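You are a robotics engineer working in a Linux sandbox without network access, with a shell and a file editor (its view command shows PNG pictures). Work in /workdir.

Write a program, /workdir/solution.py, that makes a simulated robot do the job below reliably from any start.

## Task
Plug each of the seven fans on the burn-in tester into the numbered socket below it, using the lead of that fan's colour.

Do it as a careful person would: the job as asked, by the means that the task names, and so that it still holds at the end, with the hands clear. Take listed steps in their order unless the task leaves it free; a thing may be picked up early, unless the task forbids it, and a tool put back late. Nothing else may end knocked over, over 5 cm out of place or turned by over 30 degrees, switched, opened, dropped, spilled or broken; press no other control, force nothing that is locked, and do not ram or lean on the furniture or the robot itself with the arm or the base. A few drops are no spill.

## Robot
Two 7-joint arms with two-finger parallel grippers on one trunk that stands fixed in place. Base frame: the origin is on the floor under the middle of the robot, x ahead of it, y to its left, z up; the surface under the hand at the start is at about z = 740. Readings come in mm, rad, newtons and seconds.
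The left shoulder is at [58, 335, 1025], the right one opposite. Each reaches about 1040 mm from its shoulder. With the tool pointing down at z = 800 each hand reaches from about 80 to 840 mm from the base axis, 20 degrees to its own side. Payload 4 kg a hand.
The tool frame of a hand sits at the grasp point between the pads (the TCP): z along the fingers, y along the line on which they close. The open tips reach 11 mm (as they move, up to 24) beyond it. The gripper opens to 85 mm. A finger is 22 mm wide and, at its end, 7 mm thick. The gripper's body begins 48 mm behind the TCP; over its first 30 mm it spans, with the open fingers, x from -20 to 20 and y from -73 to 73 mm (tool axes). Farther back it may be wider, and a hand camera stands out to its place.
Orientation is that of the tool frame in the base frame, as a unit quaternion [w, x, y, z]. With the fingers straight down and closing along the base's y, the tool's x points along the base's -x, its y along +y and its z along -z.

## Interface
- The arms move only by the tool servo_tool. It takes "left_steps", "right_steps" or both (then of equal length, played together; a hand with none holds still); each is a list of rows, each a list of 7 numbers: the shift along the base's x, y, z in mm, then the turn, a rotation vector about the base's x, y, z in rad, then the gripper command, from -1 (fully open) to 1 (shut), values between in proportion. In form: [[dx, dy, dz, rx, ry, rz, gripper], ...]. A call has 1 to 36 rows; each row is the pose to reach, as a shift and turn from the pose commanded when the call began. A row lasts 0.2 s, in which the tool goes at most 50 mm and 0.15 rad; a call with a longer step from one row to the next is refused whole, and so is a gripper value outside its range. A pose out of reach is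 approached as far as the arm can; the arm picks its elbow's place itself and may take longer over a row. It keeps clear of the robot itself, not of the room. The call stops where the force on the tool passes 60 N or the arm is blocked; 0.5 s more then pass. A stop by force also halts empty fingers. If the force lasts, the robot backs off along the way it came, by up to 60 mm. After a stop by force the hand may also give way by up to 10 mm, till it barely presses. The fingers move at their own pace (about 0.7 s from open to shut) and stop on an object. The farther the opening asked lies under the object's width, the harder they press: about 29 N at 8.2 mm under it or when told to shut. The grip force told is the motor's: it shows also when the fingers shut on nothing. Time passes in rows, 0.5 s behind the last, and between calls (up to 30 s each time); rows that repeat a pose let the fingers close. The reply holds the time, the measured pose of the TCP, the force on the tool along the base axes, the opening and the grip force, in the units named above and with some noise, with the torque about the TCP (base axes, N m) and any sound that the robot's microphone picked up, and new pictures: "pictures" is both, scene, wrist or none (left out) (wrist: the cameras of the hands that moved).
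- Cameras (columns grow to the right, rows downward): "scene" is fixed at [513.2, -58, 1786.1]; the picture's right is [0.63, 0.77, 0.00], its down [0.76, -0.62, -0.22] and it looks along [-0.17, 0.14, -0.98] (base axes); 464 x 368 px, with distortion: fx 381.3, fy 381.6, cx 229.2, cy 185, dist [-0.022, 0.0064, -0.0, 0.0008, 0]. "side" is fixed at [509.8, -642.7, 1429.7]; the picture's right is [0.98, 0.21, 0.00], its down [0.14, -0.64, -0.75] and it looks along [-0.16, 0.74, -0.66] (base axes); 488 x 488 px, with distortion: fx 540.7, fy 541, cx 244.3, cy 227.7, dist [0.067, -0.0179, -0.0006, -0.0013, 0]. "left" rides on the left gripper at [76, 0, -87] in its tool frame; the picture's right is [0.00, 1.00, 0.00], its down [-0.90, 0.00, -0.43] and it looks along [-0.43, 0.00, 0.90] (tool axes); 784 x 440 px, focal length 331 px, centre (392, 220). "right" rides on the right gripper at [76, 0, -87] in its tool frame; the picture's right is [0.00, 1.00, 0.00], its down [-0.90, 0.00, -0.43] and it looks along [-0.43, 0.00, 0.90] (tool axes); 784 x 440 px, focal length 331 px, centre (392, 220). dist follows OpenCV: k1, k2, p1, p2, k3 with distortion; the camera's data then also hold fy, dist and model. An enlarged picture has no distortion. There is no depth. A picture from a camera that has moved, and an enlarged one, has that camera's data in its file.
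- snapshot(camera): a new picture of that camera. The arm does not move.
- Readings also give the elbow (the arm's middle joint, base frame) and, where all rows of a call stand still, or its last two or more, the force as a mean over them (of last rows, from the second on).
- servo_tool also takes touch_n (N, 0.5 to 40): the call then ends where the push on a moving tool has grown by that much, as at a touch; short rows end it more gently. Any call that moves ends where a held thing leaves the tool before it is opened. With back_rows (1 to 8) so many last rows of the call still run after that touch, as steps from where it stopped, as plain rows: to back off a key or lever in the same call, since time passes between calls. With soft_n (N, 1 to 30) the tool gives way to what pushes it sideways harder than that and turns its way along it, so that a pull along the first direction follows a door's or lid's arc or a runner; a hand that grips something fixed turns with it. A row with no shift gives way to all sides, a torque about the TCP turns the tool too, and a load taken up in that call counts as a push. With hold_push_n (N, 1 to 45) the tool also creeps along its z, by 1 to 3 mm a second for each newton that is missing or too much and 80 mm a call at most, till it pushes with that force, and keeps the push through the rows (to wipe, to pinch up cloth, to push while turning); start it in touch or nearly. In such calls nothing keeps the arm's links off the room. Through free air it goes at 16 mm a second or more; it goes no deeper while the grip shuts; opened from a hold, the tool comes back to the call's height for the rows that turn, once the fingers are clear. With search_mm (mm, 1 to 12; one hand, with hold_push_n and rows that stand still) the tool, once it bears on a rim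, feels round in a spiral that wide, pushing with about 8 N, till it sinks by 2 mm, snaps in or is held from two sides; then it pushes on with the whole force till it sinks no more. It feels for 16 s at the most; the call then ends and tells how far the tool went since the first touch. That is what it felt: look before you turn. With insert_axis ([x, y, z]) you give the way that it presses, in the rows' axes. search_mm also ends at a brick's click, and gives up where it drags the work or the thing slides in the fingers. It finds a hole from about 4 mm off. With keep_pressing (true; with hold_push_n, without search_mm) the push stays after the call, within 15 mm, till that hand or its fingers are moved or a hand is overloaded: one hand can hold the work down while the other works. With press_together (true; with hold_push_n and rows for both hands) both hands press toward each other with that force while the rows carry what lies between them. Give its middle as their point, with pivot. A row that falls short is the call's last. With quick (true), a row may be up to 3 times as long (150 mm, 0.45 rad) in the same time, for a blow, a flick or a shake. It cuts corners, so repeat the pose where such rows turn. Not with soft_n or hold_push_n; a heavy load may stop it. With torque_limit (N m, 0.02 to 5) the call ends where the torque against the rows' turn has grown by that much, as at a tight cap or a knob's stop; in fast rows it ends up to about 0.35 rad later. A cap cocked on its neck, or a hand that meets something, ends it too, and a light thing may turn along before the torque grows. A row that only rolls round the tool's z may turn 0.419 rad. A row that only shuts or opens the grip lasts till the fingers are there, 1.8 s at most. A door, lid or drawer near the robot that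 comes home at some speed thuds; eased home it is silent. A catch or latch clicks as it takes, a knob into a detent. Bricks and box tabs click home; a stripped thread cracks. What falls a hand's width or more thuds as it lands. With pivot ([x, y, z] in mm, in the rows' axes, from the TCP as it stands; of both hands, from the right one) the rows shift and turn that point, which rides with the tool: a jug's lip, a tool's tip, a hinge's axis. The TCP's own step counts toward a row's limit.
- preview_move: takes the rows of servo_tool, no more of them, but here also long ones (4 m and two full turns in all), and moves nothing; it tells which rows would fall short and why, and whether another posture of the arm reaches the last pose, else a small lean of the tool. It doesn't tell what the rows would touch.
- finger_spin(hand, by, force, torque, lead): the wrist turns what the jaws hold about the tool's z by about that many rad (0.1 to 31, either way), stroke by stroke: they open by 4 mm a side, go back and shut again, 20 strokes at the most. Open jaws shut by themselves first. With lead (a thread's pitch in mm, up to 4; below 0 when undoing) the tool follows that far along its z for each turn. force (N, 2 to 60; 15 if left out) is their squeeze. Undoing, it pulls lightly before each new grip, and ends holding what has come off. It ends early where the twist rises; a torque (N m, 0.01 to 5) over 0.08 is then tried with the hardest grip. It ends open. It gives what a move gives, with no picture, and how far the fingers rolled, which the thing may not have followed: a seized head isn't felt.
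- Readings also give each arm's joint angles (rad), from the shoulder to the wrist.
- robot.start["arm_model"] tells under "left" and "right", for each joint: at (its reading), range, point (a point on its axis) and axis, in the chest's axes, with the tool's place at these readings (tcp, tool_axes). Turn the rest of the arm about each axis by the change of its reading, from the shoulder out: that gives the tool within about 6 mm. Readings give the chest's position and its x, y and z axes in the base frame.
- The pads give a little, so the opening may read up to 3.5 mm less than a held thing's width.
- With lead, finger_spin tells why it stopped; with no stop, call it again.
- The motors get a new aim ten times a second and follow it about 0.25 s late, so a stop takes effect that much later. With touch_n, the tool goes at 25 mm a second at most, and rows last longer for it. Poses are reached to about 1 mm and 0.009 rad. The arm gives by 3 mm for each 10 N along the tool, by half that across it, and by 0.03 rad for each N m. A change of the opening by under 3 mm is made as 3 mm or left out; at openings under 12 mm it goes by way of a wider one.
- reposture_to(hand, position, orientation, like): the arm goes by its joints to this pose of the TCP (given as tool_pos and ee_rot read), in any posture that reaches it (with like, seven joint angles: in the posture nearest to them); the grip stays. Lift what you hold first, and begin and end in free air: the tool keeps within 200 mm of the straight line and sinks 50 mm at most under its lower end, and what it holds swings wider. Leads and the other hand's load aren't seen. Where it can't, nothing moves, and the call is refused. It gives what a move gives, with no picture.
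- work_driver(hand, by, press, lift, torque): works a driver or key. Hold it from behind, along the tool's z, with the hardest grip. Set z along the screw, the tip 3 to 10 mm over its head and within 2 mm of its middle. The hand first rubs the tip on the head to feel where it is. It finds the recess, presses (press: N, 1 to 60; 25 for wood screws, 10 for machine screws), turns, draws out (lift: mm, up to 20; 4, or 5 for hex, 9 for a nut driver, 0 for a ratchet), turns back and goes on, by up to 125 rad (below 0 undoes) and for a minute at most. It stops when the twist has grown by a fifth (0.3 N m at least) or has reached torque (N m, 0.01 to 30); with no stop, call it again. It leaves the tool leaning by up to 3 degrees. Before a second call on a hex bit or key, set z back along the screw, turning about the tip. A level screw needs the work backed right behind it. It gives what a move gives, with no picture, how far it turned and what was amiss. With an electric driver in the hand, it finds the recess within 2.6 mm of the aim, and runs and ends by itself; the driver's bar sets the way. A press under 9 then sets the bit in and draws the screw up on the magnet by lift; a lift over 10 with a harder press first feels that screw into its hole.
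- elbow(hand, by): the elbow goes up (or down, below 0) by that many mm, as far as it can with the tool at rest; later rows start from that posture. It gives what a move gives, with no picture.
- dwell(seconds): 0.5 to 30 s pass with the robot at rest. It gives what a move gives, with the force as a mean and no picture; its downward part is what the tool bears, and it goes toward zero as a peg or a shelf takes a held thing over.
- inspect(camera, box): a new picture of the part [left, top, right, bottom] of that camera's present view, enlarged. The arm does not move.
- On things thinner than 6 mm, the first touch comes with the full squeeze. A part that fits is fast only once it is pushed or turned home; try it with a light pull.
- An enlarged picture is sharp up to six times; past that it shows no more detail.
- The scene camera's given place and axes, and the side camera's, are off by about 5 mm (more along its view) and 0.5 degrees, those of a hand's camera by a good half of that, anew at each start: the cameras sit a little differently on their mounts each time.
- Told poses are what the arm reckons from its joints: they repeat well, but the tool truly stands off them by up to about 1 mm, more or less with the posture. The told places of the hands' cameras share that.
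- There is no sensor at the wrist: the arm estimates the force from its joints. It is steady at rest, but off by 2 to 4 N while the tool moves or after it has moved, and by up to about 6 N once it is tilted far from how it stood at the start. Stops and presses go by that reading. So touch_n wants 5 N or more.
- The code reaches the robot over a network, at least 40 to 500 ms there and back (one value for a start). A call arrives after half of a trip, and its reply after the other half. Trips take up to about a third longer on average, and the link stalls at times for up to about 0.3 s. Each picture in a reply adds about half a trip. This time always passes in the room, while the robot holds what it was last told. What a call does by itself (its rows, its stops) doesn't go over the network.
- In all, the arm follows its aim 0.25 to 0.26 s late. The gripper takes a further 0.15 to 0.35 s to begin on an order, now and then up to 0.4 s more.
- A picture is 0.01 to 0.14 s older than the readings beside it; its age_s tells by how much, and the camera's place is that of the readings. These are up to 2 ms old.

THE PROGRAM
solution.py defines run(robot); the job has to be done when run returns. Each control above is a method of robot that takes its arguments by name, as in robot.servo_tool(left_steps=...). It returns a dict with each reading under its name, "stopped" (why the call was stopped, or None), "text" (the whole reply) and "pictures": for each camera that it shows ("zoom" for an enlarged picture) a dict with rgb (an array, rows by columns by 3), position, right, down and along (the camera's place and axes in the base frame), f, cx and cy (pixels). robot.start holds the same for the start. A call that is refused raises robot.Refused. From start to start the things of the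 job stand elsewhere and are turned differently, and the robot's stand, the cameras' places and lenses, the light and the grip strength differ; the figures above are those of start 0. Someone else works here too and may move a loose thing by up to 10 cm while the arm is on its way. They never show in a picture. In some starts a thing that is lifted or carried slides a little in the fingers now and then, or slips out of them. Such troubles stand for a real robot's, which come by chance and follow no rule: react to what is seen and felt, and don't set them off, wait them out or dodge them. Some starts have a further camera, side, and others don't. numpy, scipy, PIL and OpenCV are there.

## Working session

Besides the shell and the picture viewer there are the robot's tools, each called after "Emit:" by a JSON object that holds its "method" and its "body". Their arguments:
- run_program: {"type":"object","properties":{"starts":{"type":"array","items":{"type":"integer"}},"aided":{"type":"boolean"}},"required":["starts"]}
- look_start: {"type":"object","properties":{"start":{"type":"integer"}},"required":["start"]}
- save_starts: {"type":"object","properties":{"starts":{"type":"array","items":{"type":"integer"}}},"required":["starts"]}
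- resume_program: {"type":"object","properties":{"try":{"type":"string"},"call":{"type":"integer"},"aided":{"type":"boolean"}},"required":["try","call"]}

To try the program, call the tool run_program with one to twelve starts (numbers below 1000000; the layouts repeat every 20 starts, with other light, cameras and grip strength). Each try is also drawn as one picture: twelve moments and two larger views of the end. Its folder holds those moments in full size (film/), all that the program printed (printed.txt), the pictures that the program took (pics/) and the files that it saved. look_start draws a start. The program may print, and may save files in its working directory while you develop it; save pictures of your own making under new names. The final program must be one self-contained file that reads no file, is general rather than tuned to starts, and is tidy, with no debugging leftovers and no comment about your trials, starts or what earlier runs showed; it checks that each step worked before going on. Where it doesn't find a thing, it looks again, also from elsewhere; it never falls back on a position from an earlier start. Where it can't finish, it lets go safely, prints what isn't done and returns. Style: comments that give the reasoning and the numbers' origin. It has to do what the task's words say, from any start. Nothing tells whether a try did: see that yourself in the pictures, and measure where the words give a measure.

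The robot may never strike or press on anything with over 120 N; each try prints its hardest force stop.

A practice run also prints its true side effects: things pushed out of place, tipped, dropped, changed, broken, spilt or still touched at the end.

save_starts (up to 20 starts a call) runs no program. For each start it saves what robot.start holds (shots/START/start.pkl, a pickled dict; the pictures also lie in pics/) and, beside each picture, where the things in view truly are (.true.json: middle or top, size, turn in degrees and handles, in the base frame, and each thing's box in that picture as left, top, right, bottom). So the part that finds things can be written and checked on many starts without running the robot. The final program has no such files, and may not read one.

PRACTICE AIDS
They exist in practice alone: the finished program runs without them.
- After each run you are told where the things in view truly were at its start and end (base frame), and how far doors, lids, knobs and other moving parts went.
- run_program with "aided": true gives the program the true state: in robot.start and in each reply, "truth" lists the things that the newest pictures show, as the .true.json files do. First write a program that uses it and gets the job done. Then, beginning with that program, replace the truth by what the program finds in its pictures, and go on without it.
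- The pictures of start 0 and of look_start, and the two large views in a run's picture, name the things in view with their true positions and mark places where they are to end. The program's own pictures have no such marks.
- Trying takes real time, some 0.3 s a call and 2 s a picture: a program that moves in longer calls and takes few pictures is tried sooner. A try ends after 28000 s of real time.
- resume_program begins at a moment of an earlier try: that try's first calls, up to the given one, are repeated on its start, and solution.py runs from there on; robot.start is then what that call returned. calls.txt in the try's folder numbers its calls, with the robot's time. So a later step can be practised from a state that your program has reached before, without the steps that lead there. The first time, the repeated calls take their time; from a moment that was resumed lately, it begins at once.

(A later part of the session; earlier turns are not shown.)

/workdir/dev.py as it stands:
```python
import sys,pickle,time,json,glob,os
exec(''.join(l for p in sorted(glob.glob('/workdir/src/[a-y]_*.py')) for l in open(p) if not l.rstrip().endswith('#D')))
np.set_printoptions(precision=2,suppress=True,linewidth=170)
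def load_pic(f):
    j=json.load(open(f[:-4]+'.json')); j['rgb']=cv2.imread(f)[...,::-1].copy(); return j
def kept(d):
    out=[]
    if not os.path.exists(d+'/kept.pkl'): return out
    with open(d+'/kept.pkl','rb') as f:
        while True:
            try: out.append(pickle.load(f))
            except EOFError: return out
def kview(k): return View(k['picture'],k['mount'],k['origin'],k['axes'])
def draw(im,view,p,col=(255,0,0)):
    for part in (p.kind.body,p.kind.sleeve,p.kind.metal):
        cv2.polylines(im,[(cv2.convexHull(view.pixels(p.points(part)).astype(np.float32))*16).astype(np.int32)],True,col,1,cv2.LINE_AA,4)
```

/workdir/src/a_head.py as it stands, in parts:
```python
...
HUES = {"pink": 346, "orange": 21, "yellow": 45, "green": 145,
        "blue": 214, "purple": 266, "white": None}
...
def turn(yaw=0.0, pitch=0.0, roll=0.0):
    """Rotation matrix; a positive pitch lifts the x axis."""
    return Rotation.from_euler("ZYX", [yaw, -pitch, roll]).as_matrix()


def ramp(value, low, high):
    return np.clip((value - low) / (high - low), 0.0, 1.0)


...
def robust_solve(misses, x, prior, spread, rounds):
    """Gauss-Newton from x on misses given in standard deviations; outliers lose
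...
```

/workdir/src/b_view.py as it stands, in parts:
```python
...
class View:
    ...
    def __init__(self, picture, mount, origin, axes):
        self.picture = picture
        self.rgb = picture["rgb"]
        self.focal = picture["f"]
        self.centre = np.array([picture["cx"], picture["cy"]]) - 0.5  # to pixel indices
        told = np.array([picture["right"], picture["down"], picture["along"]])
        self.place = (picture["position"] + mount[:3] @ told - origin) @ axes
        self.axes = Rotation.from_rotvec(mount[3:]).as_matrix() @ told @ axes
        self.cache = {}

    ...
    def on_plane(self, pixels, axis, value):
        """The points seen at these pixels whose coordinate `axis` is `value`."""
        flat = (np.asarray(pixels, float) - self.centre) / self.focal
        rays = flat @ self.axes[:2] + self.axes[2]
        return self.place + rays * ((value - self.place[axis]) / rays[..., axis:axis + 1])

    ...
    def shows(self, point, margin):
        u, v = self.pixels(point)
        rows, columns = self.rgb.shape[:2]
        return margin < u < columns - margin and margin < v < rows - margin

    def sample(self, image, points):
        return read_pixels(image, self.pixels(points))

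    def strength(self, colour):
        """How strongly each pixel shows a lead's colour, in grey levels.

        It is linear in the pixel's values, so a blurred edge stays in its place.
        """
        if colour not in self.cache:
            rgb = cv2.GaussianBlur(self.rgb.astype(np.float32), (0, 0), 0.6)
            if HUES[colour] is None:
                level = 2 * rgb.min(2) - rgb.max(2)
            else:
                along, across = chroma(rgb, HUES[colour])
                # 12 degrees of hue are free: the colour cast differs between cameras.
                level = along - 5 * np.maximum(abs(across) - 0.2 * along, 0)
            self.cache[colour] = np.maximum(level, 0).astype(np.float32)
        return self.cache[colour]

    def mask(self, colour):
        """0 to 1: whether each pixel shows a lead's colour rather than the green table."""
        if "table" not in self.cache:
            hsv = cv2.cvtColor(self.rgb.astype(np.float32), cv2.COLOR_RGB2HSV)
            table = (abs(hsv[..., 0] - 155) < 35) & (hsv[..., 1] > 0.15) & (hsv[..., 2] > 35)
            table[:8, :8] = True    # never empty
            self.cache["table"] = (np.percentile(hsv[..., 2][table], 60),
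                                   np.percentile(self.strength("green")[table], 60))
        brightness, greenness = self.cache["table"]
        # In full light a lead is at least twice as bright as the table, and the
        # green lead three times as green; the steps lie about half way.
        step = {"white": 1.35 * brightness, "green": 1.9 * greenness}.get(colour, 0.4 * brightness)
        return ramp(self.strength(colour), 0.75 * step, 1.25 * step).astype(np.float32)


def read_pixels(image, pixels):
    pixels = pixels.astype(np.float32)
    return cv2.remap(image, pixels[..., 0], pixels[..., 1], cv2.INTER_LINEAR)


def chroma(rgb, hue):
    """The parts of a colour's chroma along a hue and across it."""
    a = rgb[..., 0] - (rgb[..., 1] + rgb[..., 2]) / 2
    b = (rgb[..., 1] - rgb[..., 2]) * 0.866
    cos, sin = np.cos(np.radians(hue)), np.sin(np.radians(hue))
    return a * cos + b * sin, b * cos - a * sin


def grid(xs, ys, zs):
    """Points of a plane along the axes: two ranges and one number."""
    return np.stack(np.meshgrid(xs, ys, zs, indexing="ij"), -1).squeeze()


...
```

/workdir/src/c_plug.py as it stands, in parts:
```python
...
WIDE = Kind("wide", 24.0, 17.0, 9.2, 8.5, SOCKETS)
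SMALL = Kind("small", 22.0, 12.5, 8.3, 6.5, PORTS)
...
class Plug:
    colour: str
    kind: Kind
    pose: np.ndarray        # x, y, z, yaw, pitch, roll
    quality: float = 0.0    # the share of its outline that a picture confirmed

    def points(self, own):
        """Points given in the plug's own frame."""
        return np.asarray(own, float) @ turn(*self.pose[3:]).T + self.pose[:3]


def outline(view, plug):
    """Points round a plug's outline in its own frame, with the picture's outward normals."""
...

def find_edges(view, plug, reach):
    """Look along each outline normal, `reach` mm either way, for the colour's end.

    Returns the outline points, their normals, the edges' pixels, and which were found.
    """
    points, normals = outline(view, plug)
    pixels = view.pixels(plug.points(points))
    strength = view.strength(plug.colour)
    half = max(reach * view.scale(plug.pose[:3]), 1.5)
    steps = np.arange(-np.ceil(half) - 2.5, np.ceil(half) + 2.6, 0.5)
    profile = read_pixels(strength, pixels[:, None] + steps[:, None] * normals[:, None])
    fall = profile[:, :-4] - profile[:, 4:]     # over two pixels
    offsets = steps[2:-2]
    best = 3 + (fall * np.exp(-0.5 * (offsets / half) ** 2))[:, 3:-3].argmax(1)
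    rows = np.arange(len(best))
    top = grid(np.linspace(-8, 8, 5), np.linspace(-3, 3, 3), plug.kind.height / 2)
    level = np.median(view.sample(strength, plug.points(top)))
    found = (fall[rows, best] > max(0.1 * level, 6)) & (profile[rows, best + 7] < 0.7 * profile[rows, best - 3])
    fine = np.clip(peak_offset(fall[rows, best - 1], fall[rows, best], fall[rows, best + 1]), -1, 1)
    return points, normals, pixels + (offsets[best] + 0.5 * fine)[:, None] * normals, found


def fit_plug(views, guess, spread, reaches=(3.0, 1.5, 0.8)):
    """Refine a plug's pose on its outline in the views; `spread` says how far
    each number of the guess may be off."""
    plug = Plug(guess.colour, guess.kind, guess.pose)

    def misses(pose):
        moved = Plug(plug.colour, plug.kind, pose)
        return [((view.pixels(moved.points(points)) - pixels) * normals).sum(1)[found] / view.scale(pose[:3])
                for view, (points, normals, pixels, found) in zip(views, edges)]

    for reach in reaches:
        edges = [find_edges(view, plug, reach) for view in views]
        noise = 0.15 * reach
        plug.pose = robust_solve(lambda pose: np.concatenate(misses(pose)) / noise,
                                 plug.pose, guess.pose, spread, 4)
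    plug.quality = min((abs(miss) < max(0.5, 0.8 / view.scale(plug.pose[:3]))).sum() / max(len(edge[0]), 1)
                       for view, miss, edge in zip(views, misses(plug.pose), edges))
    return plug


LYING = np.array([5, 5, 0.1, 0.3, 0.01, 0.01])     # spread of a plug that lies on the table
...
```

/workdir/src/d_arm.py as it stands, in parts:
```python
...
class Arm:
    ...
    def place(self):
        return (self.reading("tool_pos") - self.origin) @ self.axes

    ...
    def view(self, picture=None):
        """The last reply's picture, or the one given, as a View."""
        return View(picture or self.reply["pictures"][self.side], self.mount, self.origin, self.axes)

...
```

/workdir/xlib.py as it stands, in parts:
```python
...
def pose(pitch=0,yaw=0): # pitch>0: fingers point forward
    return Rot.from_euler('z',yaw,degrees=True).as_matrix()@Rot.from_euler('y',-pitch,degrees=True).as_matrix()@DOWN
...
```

View /workdir/v/m.png

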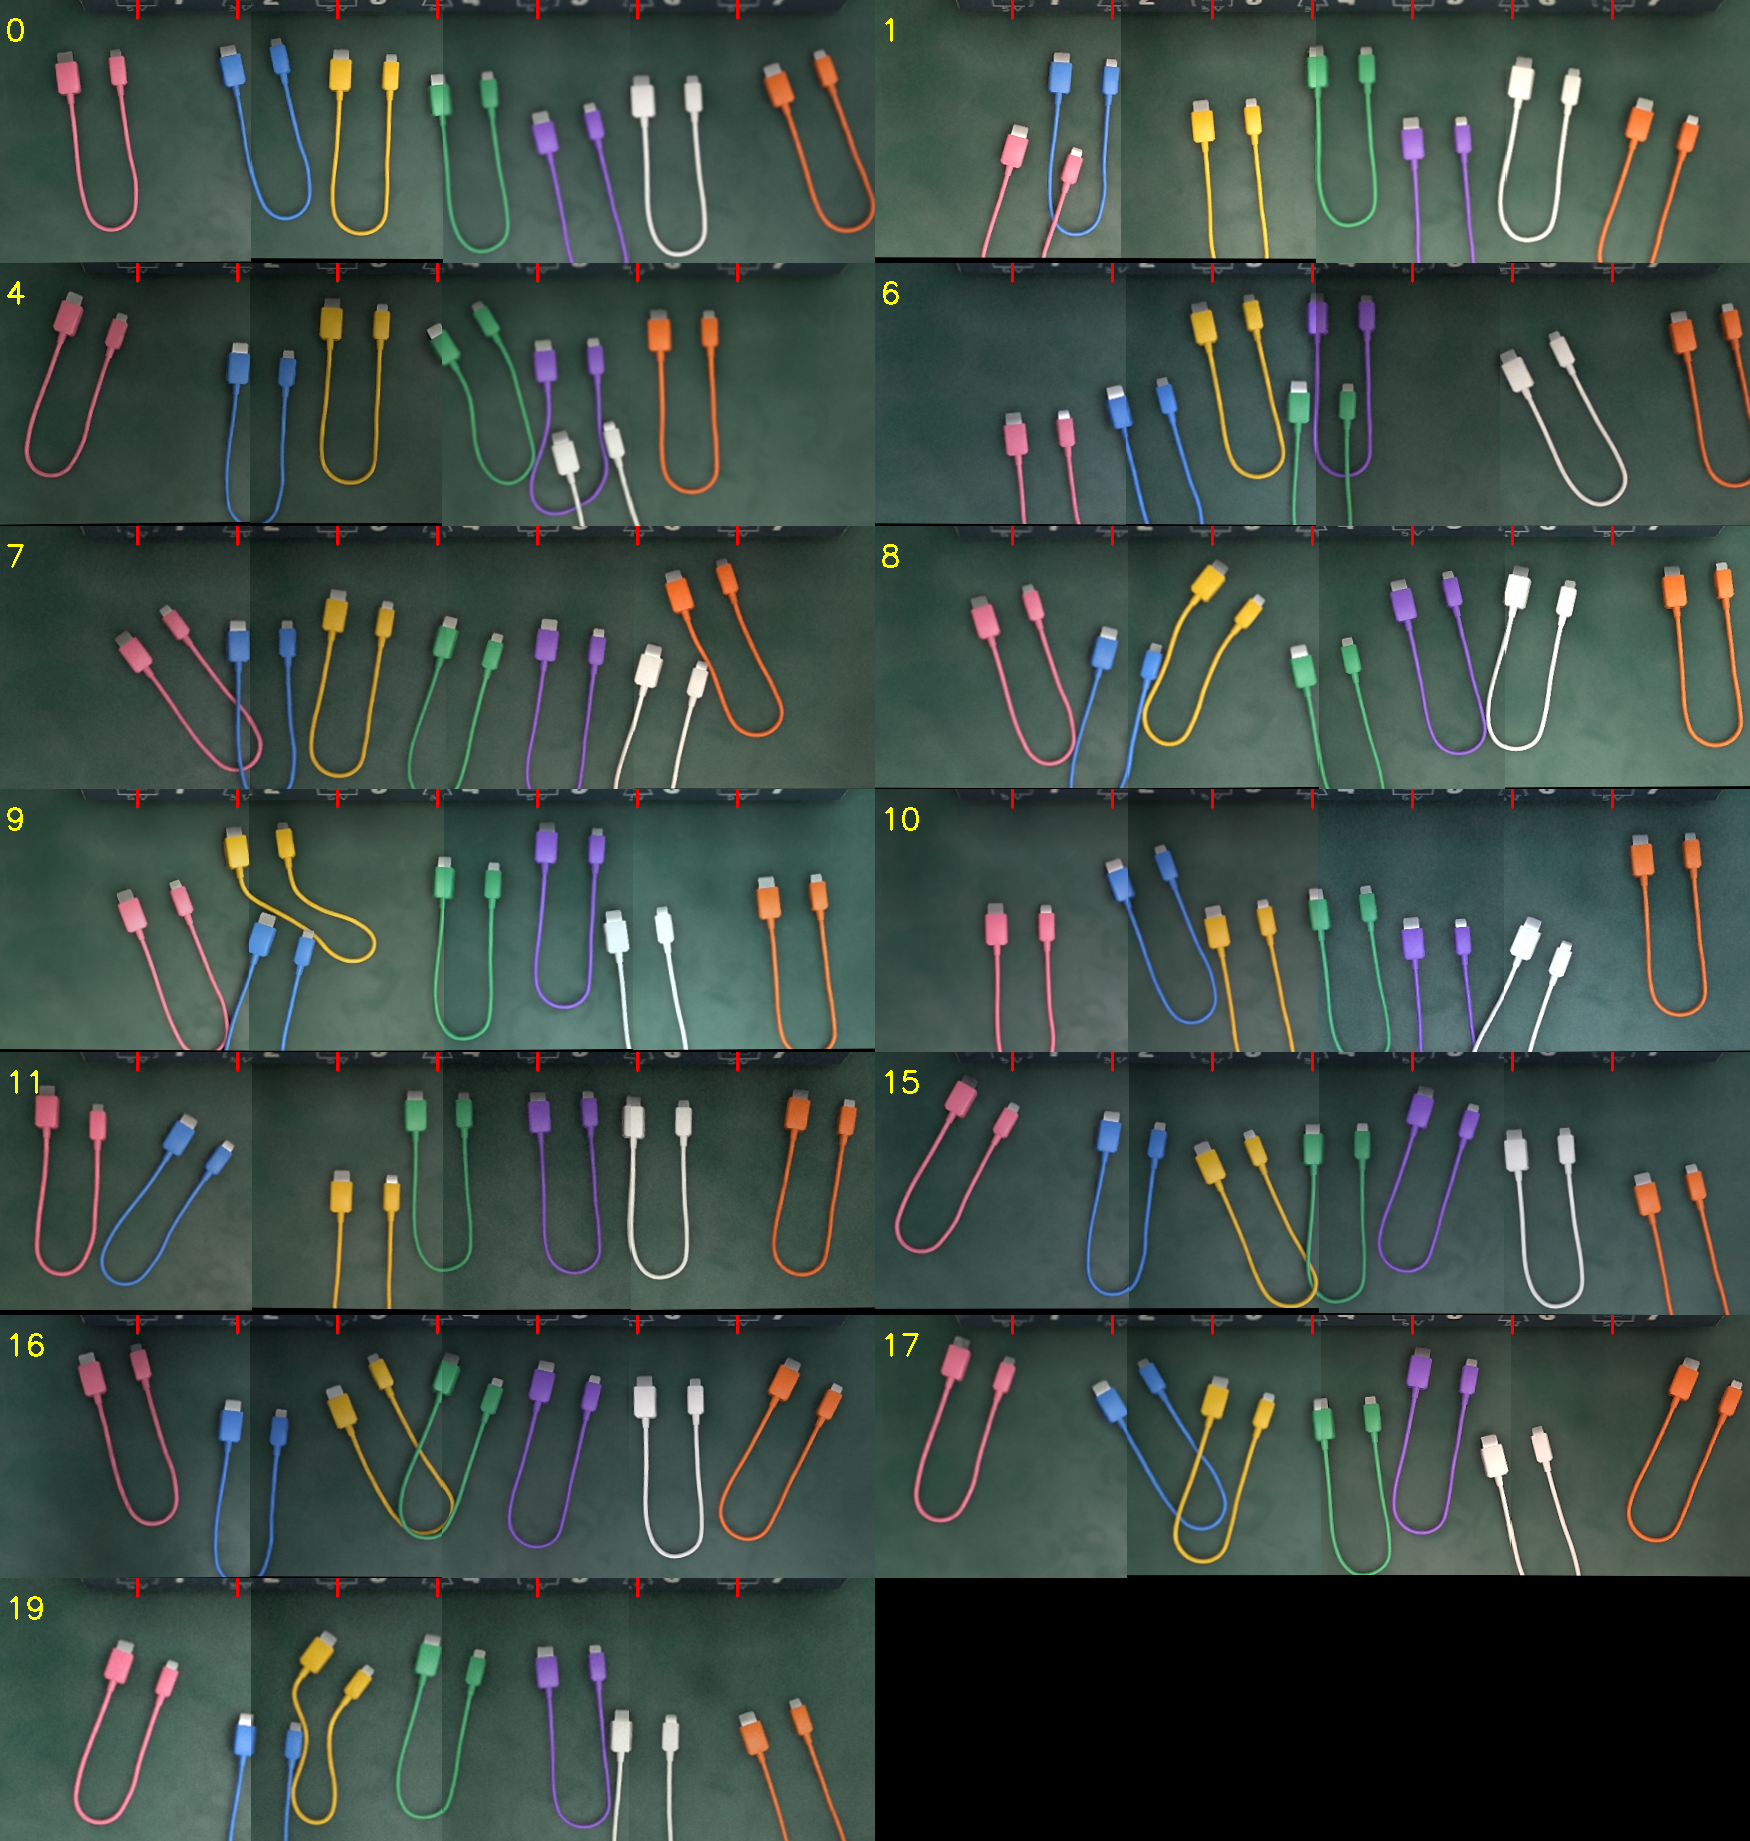

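```bash
cd /workdir && python - <<'E'
c=open('/workdir/src/c_plug.py').read()
c=c.replace('''    quality: float = 0.0    # the share of its outline that a picture confirmed

    def points(self, own):
        """Points given in the plug's own frame."""
        return np.asarray(own, float) @ turn(*self.pose[3:]).T + self.pose[:3]
''','''    quality: float = 0.0    # the share of its outline that the pictures confirmed

    @property
    def rotation(self):
        return turn(*self.pose[3:])

    def points(self, own):
        """Points given in the plug's own frame."""
        return np.asarray(own, float) @ self.rotation.T + self.pose[:3]
''')
c=c.replace('''def find_edges(view, plug, reach):''','''def find_edges(view, plug, reach, held):''')
c=c.replace('''    points, normals = outline(view, plug)
    pixels =''','''    points, normals = outline(view, plug)
    if held:    # the pads mirror the plug's colour, so its sides show no true edge
        free = abs(points[:, 1]) < plug.kind.width / 2 - 0.8
        points, normals = points[free], normals[free]
    pixels =''')
c=c.replace("def fit_plug(views, guess, spread, reaches=(3.0, 1.5, 0.8)):","def fit_plug(views, guess, spread, held=False):")
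c=c.replace('''    for reach in reaches:
        edges = [find_edges(view, plug, reach) for view in views]
        noise = 0.15 * reach
        plug.pose = robust_solve(lambda pose: np.concatenate(misses(pose)) / noise,
                                 plug.pose, guess.pose, spread, 4)
''','''    for reach in (3.0, 1.5, 0.8):
        edges = [find_edges(view, plug, reach, held) for view in views]
        # Neighbouring edge points err alike, about 16 of them; so the guess counts 16 times.
        plug.pose = robust_solve(lambda pose: np.concatenate(misses(pose)) / (0.15 * reach),
                                 plug.pose, guess.pose, np.array(spread) / 4, 4)
''')
c=c[:c.index("LYING = ")]+'''LYING = [10, 10, 0.4, 0.6, 0.04, 0.04]     # how far a guessed pose on the table may be off
GOOD = 0.55                                # outline share from which a plug counts as seen


def paint(view, plug, parts, corner, shape):
    """A plug's parts as this view shows them on a 1 mm map of the plane z = 4."""
    image = np.zeros(shape, np.uint8)
    for part in parts:
        flat = view.on_plane(view.pixels(plug.points(part)), 2, 4.0)[:, 1::-1] - corner[::-1]
        cv2.fillConvexPoly(image, cv2.convexHull(np.round(flat * 8).astype(np.int32)), 1, shift=3)
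    return image


class Map:
    """The table below the camera as one view shows it, a pixel to the mm."""

    def __init__(self, view, seated):
        self.view = view
        self.corner = np.round(view.place[:2] - [110, 165])
        self.points = grid(self.corner[0] + np.arange(290), self.corner[1] + np.arange(330), 4.0)
        before_panel = self.points[..., 0] < -1
        self.masks = {colour: view.sample(view.mask(colour), self.points) * before_panel for colour in HUES}
        self.anything = np.max(list(self.masks.values()), axis=0)
        for plug in seated:
            self.masks[plug.colour][self.silhouette(plug, 2)] = 0

    def covers(self, plug):
        """Whether a plug lies in the part that shows well: under 30 degrees from plumb."""
        return abs(plug.pose[1] - self.view.place[1]) < 135 and all(
            self.view.shows(end, 4) for end in plug.points([[-22, 0, 0], [14, 0, 0]]))

    def silhouette(self, plug, margin):
        kind = plug.kind
        image = paint(self.view, plug, (kind.metal, kind.body, kind.sleeve, kind.cord),
                      self.corner, self.anything.shape)
        return cv2.dilate(image, np.ones((2 * margin + 1,) * 2, np.uint8)) > 0

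    def plugs(self, colour, kinds):
        """The plugs of a colour that lie on the table, by kind."""
        own = self.masks[colour]
        # A plug fills a 10 mm square; a cord, 3.6 mm thick, fills less than half of it.
        thick = cv2.GaussianBlur(cv2.blur(own, (10, 10)), (0, 0), 2)
        # Another lead may lie across a plug, so it counts neither for nor against.
        evidence = np.pad(np.maximum(own, 0.5 * self.anything), 45).astype(np.float32)
        fits = []
        for _ in range(4):
            i, j = np.unravel_index(thick.argmax(), thick.shape)
            if thick[i, j] < 0.55:
                break
            cv2.circle(thick, (int(j), int(i)), 13, 0, -1)
            for kind in kinds:
                guesses = self.guess_poses(colour, kind, evidence[i:i + 91, j:j + 91], self.points[i, j])
                fits += [fit_plug([self.view], guess, LYING) for guess in guesses]
        found = {}
        for plug in sorted(fits, key=lambda plug: -plug.quality):
            apart = all(np.linalg.norm(plug.pose[:2] - other.pose[:2]) > 11 for other in found.values())
            if apart and plug.quality > GOOD and self.covers(plug):
                found.setdefault(plug.kind, plug)
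        return found

    def guess_poses(self, colour, kind, window, middle):
        """The pose whose silhouette best covers a 91 mm window's colour, and
        the best one that points the other way."""
        scored = []
        for yaw in np.radians(np.arange(-180, 180, 15)):
            plug = Plug(colour, kind, np.array([middle[0], middle[1], kind.height / 2, yaw, 0, 0]))
            inside = paint(self.view, plug, (kind.body, kind.sleeve, kind.cord), middle[:2] - 36, (73, 73))
            around = cv2.dilate(inside, np.ones((7, 7), np.uint8)) - inside
            kernel = inside / max(inside.sum(), 1) - around / max(around.sum(), 1)
            score = cv2.matchTemplate(window, kernel.astype(np.float32), cv2.TM_CCORR)
            plug.pose[:2] += np.array(np.unravel_index(score.argmax(), score.shape)) - 9
            scored.append((score.max(), plug))
        ranked = [plug for score, plug in sorted(scored, key=lambda pair: -pair[0]) if score > 0.45]
        return ranked[:1] + [plug for plug in ranked if np.cos(plug.pose[3] - ranked[0].pose[3]) < 0][:1]


'''
open('/workdir/src/c_plug.py','w').write(c)
a=open('/workdir/src/a_head.py').read()
a=a.replace('''def ramp(''','''def angles(rotation):
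    """Yaw, pitch and roll of a rotation matrix, as `turn` takes them."""
    return Rotation.from_matrix(rotation).as_euler("ZYX") * [1, -1, 1]


def ramp(''')
open('/workdir/src/a_head.py','w').write(a)
E
cat > t_det2.py <<'E'
exec(open('/workdir/dev.py').read())
t=time.time()
for d in sorted(glob.glob('/workdir/runs/01[12]_*'),key=lambda d:int(d.split('start')[1])):
    vs=[kview(k) for t_,k in kept(d) if t_=='over']
    if len(vs)<4: continue
    res={}
    for v in vs:
        M=Map(v,[])
        for c in HUES:
            for k,p in M.plugs(c,[WIDE,SMALL]).items(): res.setdefault((c,k.name),[]).append(p)
    msg=[]
    for c in HUES:
        for k in('wide','small'):
            ps=res.get((c,k),[])
            if not ps: msg.append(f'MISS {c} {k}'); continue
            P=np.array([p.pose for p in ps])
            if np.ptp(P[:,:2],axis=0).max()>2.5 or np.ptp(P[:,3])>.1 or abs(P[:,3]).max()>.8: msg.append(f'DIFF {c} {k} {P[:,[0,1,3]].tolist()}')
    qs=sorted((round(float(p.quality),2),k) for k,ps in res.items() for p in ps)
    print(d[-7:],msg,qs[:2])
print(time.time()-t)
E
python t_det2.py
```

```text
_start0 [] [(0.61, ('white', 'small')), (0.76, ('green', 'small'))]
_start1 [] [(0.63, ('white', 'small')), (0.63, ('white', 'wide'))]
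_start4 [] [(0.71, ('white', 'wide')), (0.83, ('green', 'wide'))]
_start6 ['MISS pink wide', 'MISS pink small', 'MISS yellow wide', 'MISS blue wide', 'MISS blue small'] [(0.8, ('white', 'wide')), (0.88, ('white', 'small'))]
_start7 ['DIFF white small [[-115.33906375825151, -207.52132498158116, -0.2658923068995938], [-114.67029231926713, -207.81296329650058, 2.880642943539304]]'] [(0.62, ('white', 'wide')), (0.73, ('white', 'small'))]
_start8 [] [(0.61, ('blue', 'wide')), (0.72, ('white', 'wide'))]
_start9 [] [(0.59, ('purple', 'small')), (0.68, ('purple', 'wide'))]
start10 ['MISS orange wide', 'MISS orange small', 'MISS purple wide', 'MISS purple small', 'MISS white wide', 'MISS white small'] [(0.81, ('blue', 'small')), (0.82, ('blue', 'wide'))]
start11 [] [(0.76, ('white', 'wide')), (0.79, ('white', 'small'))]
start15 ['MISS pink wide', 'MISS pink small', 'MISS orange wide', 'MISS orange small', 'MISS yellow wide', 'MISS yellow small', 'MISS green wide', 'MISS green small', 'MISS blue wide', 'MISS blue small', 'MISS purple wide', 'MISS purple small', 'MISS white wide', 'MISS white small'] []
start16 ['MISS pink wide', 'MISS pink small', 'MISS yellow wide', 'MISS yellow small', 'MISS green wide', 'MISS green small', 'MISS blue wide', 'MISS blue small', 'MISS purple wide'] [(0.97, ('white', 'wide')), (0.99, ('purple', 'small'))]
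start17 [] [(0.63, ('blue', 'small')), (0.64, ('white', 'wide'))]
start19 [] [(0.61, ('blue', 'wide')), (0.61, ('white', 'small'))]
43.11253571510315<string>:52: RuntimeWarning: divide by zero encountered in divide
<string>:52: RuntimeWarning: invalid value encountered in divide
```

```bash
cd /workdir && grep calib runs/012_start15/trace.txt runs/012_start16/trace.txt runs/011_start6/trace.txt; cat > t3.py <<'E'
exec(open('/workdir/dev.py').read())
GOOD=0.0
ims=[]
for d,i in (('012_start15',2),('012_start16',2),('011_start10',0),('011_start1',0),('012_start19',2),('011_start9',1)):
    v=[kview(k) for t_,k in kept('runs/'+d) if t_=='over'][i]
    M=Map(v,[]); im=v.rgb.copy(); print(d,v.cache['table'],v.place)
    for c in HUES:
        for k,p in M.plugs(c,[WIDE,SMALL]).items(): draw(im,v,p); print('   ',c,k.name,round(p.quality,2),p.pose)
    ims.append(cv2.resize(im[:260,160:620],None,fx=1.3,fy=1.3))
cv2.imwrite('v/m.png',np.vstack([np.hstack(ims[i:i+3]) for i in range(0,len(ims),3)])[...,::-1])
E
python t3.py
```

```text
runs/012_start15/trace.txt:calib [-1.79  2.69  6.29 -0.   -0.    0.01] [535.24   0.3  740.64] 0.13 25
runs/012_start15/trace.txt:calib [ 0.79  1.62  1.06 -0.    0.    0.  ] [534.81  -0.07 741.67] -0.19 28
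runs/012_start16/trace.txt:calib [ 1.11 -2.28  2.97  0.    0.    0.  ] [434.99 150.28 740.67] -0.0 29
runs/012_start16/trace.txt:calib [ 2.26 -2.43  1.06 -0.   -0.    0.  ] [434.38 150.27 741.33] 0.13 31
runs/011_start6/trace.txt:calib [ 0.96 -0.93  3.53  0.    0.   -0.  ] [534.81  49.53 741.31] 0.02 28
runs/011_start6/trace.txt:calib [ 4.2   0.82 -1.5  -0.   -0.   -0.  ] [535.34  50.73 741.86] -0.05 31
012_start15 (np.float32(81.0), np.float32(0.0)) [-113.04  227.16  272.9 ]
012_start16 (np.float32(78.0), np.float32(0.0)) [-116.95  229.83  274.35]
011_start10 (np.float32(96.0), np.float32(0.0)) [-116.38 -228.3   277.55]
011_start1 (np.float32(107.0), np.float32(24.076153)) [-116.78 -229.64  277.23]
    orange small 1.0 [-100.03 -299.54    4.26   -0.28   -0.     -0.  ]
    orange wide 0.92 [ -89.83 -260.71    4.76   -0.27   -0.01    0.02]
    purple small 1.0 [-101.58 -119.31    4.19    0.08   -0.     -0.  ]
    white wide 1.0 [ -56.43 -166.63    4.64   -0.16    0.      0.  ]
    white small 0.89 [ -62.14 -206.45    4.23   -0.17   -0.     -0.01]
012_start19 (np.float32(105.0), np.float32(21.400633)) [-119.55  228.66  282.12]
    pink small 0.93 [-73.25 217.41   4.27  -0.36  -0.     0.  ]
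    pink wide 0.91 [-60.64 255.44   4.76  -0.32  -0.01  -0.01]
    yellow wide 0.99 [-52.59  96.5    4.57  -0.65  -0.02  -0.01]
    blue wide 0.93 [-119.95  154.12    4.57   -0.13    0.     -0.  ]
    blue small 0.8 [-123.26  115.19    4.08   -0.12    0.01   -0.01]
011_start9 (np.float32(100.0), np.float32(6.1496153)) [-115.05  -80.8   276.4 ]
    green wide 0.92 [-64.92  -3.78   4.77  -0.04  -0.    -0.  ]
    green small 0.85 [-66.06 -44.21   4.27  -0.07   0.    -0.01]
    purple wide 0.68 [-37.72 -86.38   4.49  -0.03  -0.     0.  ]
    purple small 0.52 [ -39.45 -126.38    4.09   -0.03   -0.01   -0.  ]
    white wide 0.83 [-108.26 -142.9     4.54    0.13    0.     -0.  ]
    white small 0.7 [-101.68 -182.35    4.13    0.12   -0.01   -0.01]<string>:52: RuntimeWarning: divide by zero encountered in divide
<string>:52: RuntimeWarning: invalid value encountered in divide
```

View /workdir/v/m.png

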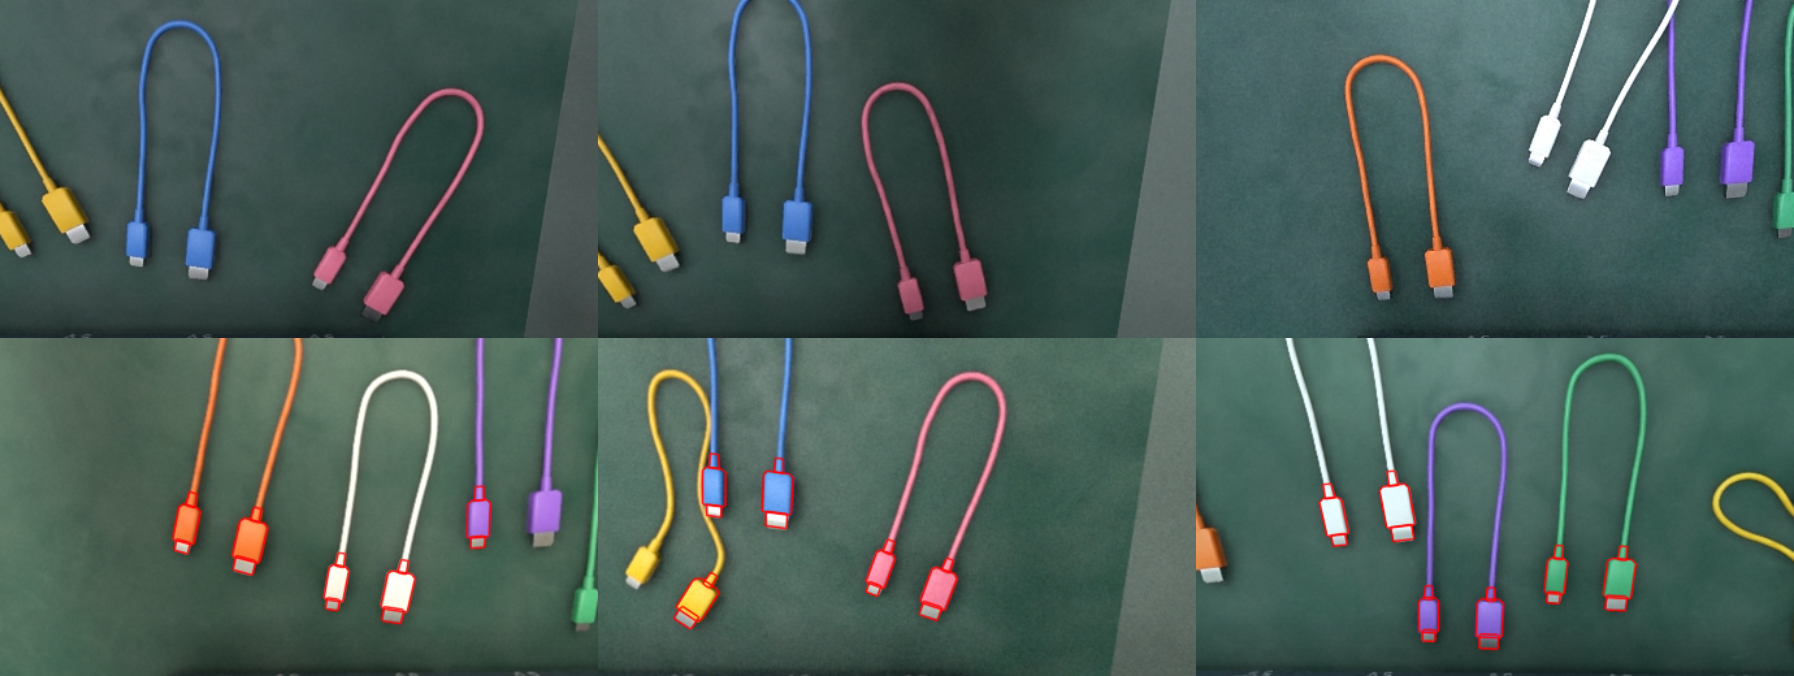

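```bash
cd /workdir && python - <<'E'
b=open('/workdir/src/b_view.py').read()
i=b.index("    def strength(self, colour):"); j=b.index("def read_pixels")
b=b[:i]+'''    def strength(self, colour):
        """How strongly each pixel shows a lead's colour, in grey levels.

        It is linear in the pixel's values, so a blurred edge stays in its place.
        """
        if colour not in self.strengths:
            rgb = cv2.GaussianBlur(self.rgb.astype(np.float32), (0, 0), 0.6)
            level = 2 * rgb.min(2) - rgb.max(2) if HUES[colour] is None else chroma(rgb, HUES[colour])[0]
            self.strengths[colour] = level.astype(np.float32)
        return self.strengths[colour]

    def masks(self):
        """Per colour, 0 to 1: whether a pixel shows that lead rather than the green table."""
        hue, saturation, value = cv2.split(cv2.cvtColor(self.rgb.astype(np.float32), cv2.COLOR_RGB2HSV))
        table = (abs(hue - 155) < 40) & (saturation > 0.12) & (value > 35)
        table[:8, :8] = True    # never empty
        brightness = np.percentile(value[table], 60)
        # The weakest lead has as much chroma as the table has brightness, white is twice
        # as bright and green three times as green; the steps lie about half way.
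        steps = {"white": 1.3 * brightness,
                 "green": max(1.9 * np.percentile(self.strength("green")[table], 60), 0.35 * brightness)}
        strongest = np.max([self.strength(colour) for colour in HUES if HUES[colour]], axis=0)
        masks = {}
        for colour in HUES:
            strength = self.strength(colour)
            mask = ramp(strength / steps.get(colour, 0.55 * brightness), 0.75, 1.25)
            masks[colour] = (mask * (strength >= strongest)).astype(np.float32)
        return masks


'''+b[j:]
b=b.replace("self.cache = {}","self.strengths = {}")
open('/workdir/src/b_view.py','w').write(b)
c=open('/workdir/src/c_plug.py').read()
c=c.replace("{colour: view.sample(view.mask(colour), self.points) * before_panel for colour in HUES}","{colour: view.sample(mask, self.points) * before_panel for colour, mask in view.masks().items()}")
c=c.replace("for plug in sorted(fits, key=lambda plug: -plug.quality):","for plug in sorted(fits, key=lambda plug: -plug.quality - 0.3 * self.has_cord(plug)):")
c=c.replace('''    def guess_poses(self''','''    def has_cord(self, plug):
        """0 to 1: whether a cord runs on from the sleeve. It tells the plug's ends apart."""
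        behind = plug.points(grid(-plug.kind.front - np.array([11, 14, 17]), np.arange(-3, 4), 0.0))
        return self.read(self.masks[plug.colour], behind).max(1).mean()

    def read(self, image, points):
        """A map's values where the view shows these points."""
        flat = self.view.on_plane(self.view.pixels(points), 2, 4.0)
        return read_pixels(image, flat[..., 1::-1] - self.corner[::-1])

    def guess_poses(self''')
open('/workdir/src/c_plug.py','w').write(c)
E
python t_det2.py
```

```text
_start0 [] [(0.61, ('white', 'small')), (0.75, ('green', 'small'))]
_start1 [] [(0.63, ('white', 'small')), (0.63, ('white', 'wide'))]
_start4 [] [(0.71, ('white', 'wide')), (0.84, ('green', 'wide'))]
_start6 [] [(0.8, ('white', 'wide')), (0.86, ('purple', 'small'))]
_start7 [] [(0.62, ('white', 'wide')), (0.78, ('white', 'small'))]
_start8 [] [(0.71, ('blue', 'small')), (0.72, ('white', 'wide'))]
_start9 [] [(0.7, ('white', 'small')), (0.8, ('green', 'small'))]
start10 [] [(0.57, ('white', 'small')), (0.64, ('white', 'wide'))]
start11 [] [(0.76, ('white', 'wide')), (0.79, ('white', 'small'))]
start15 ['DIFF white small [[-63.61935156246657, -202.53218938789252, 0.08239273050343296], [-67.81615884767484, -203.17912480166444, -3.054657141336147]]'] [(0.59, ('white', 'small')), (0.59, ('white', 'small'))]
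start16 [] [(0.89, ('white', 'small')), (0.93, ('green', 'small'))]
start17 [] [(0.64, ('white', 'wide')), (0.68, ('white', 'small'))]
start19 [] [(0.61, ('white', 'small')), (0.83, ('white', 'wide'))]
45.32135009765625
```

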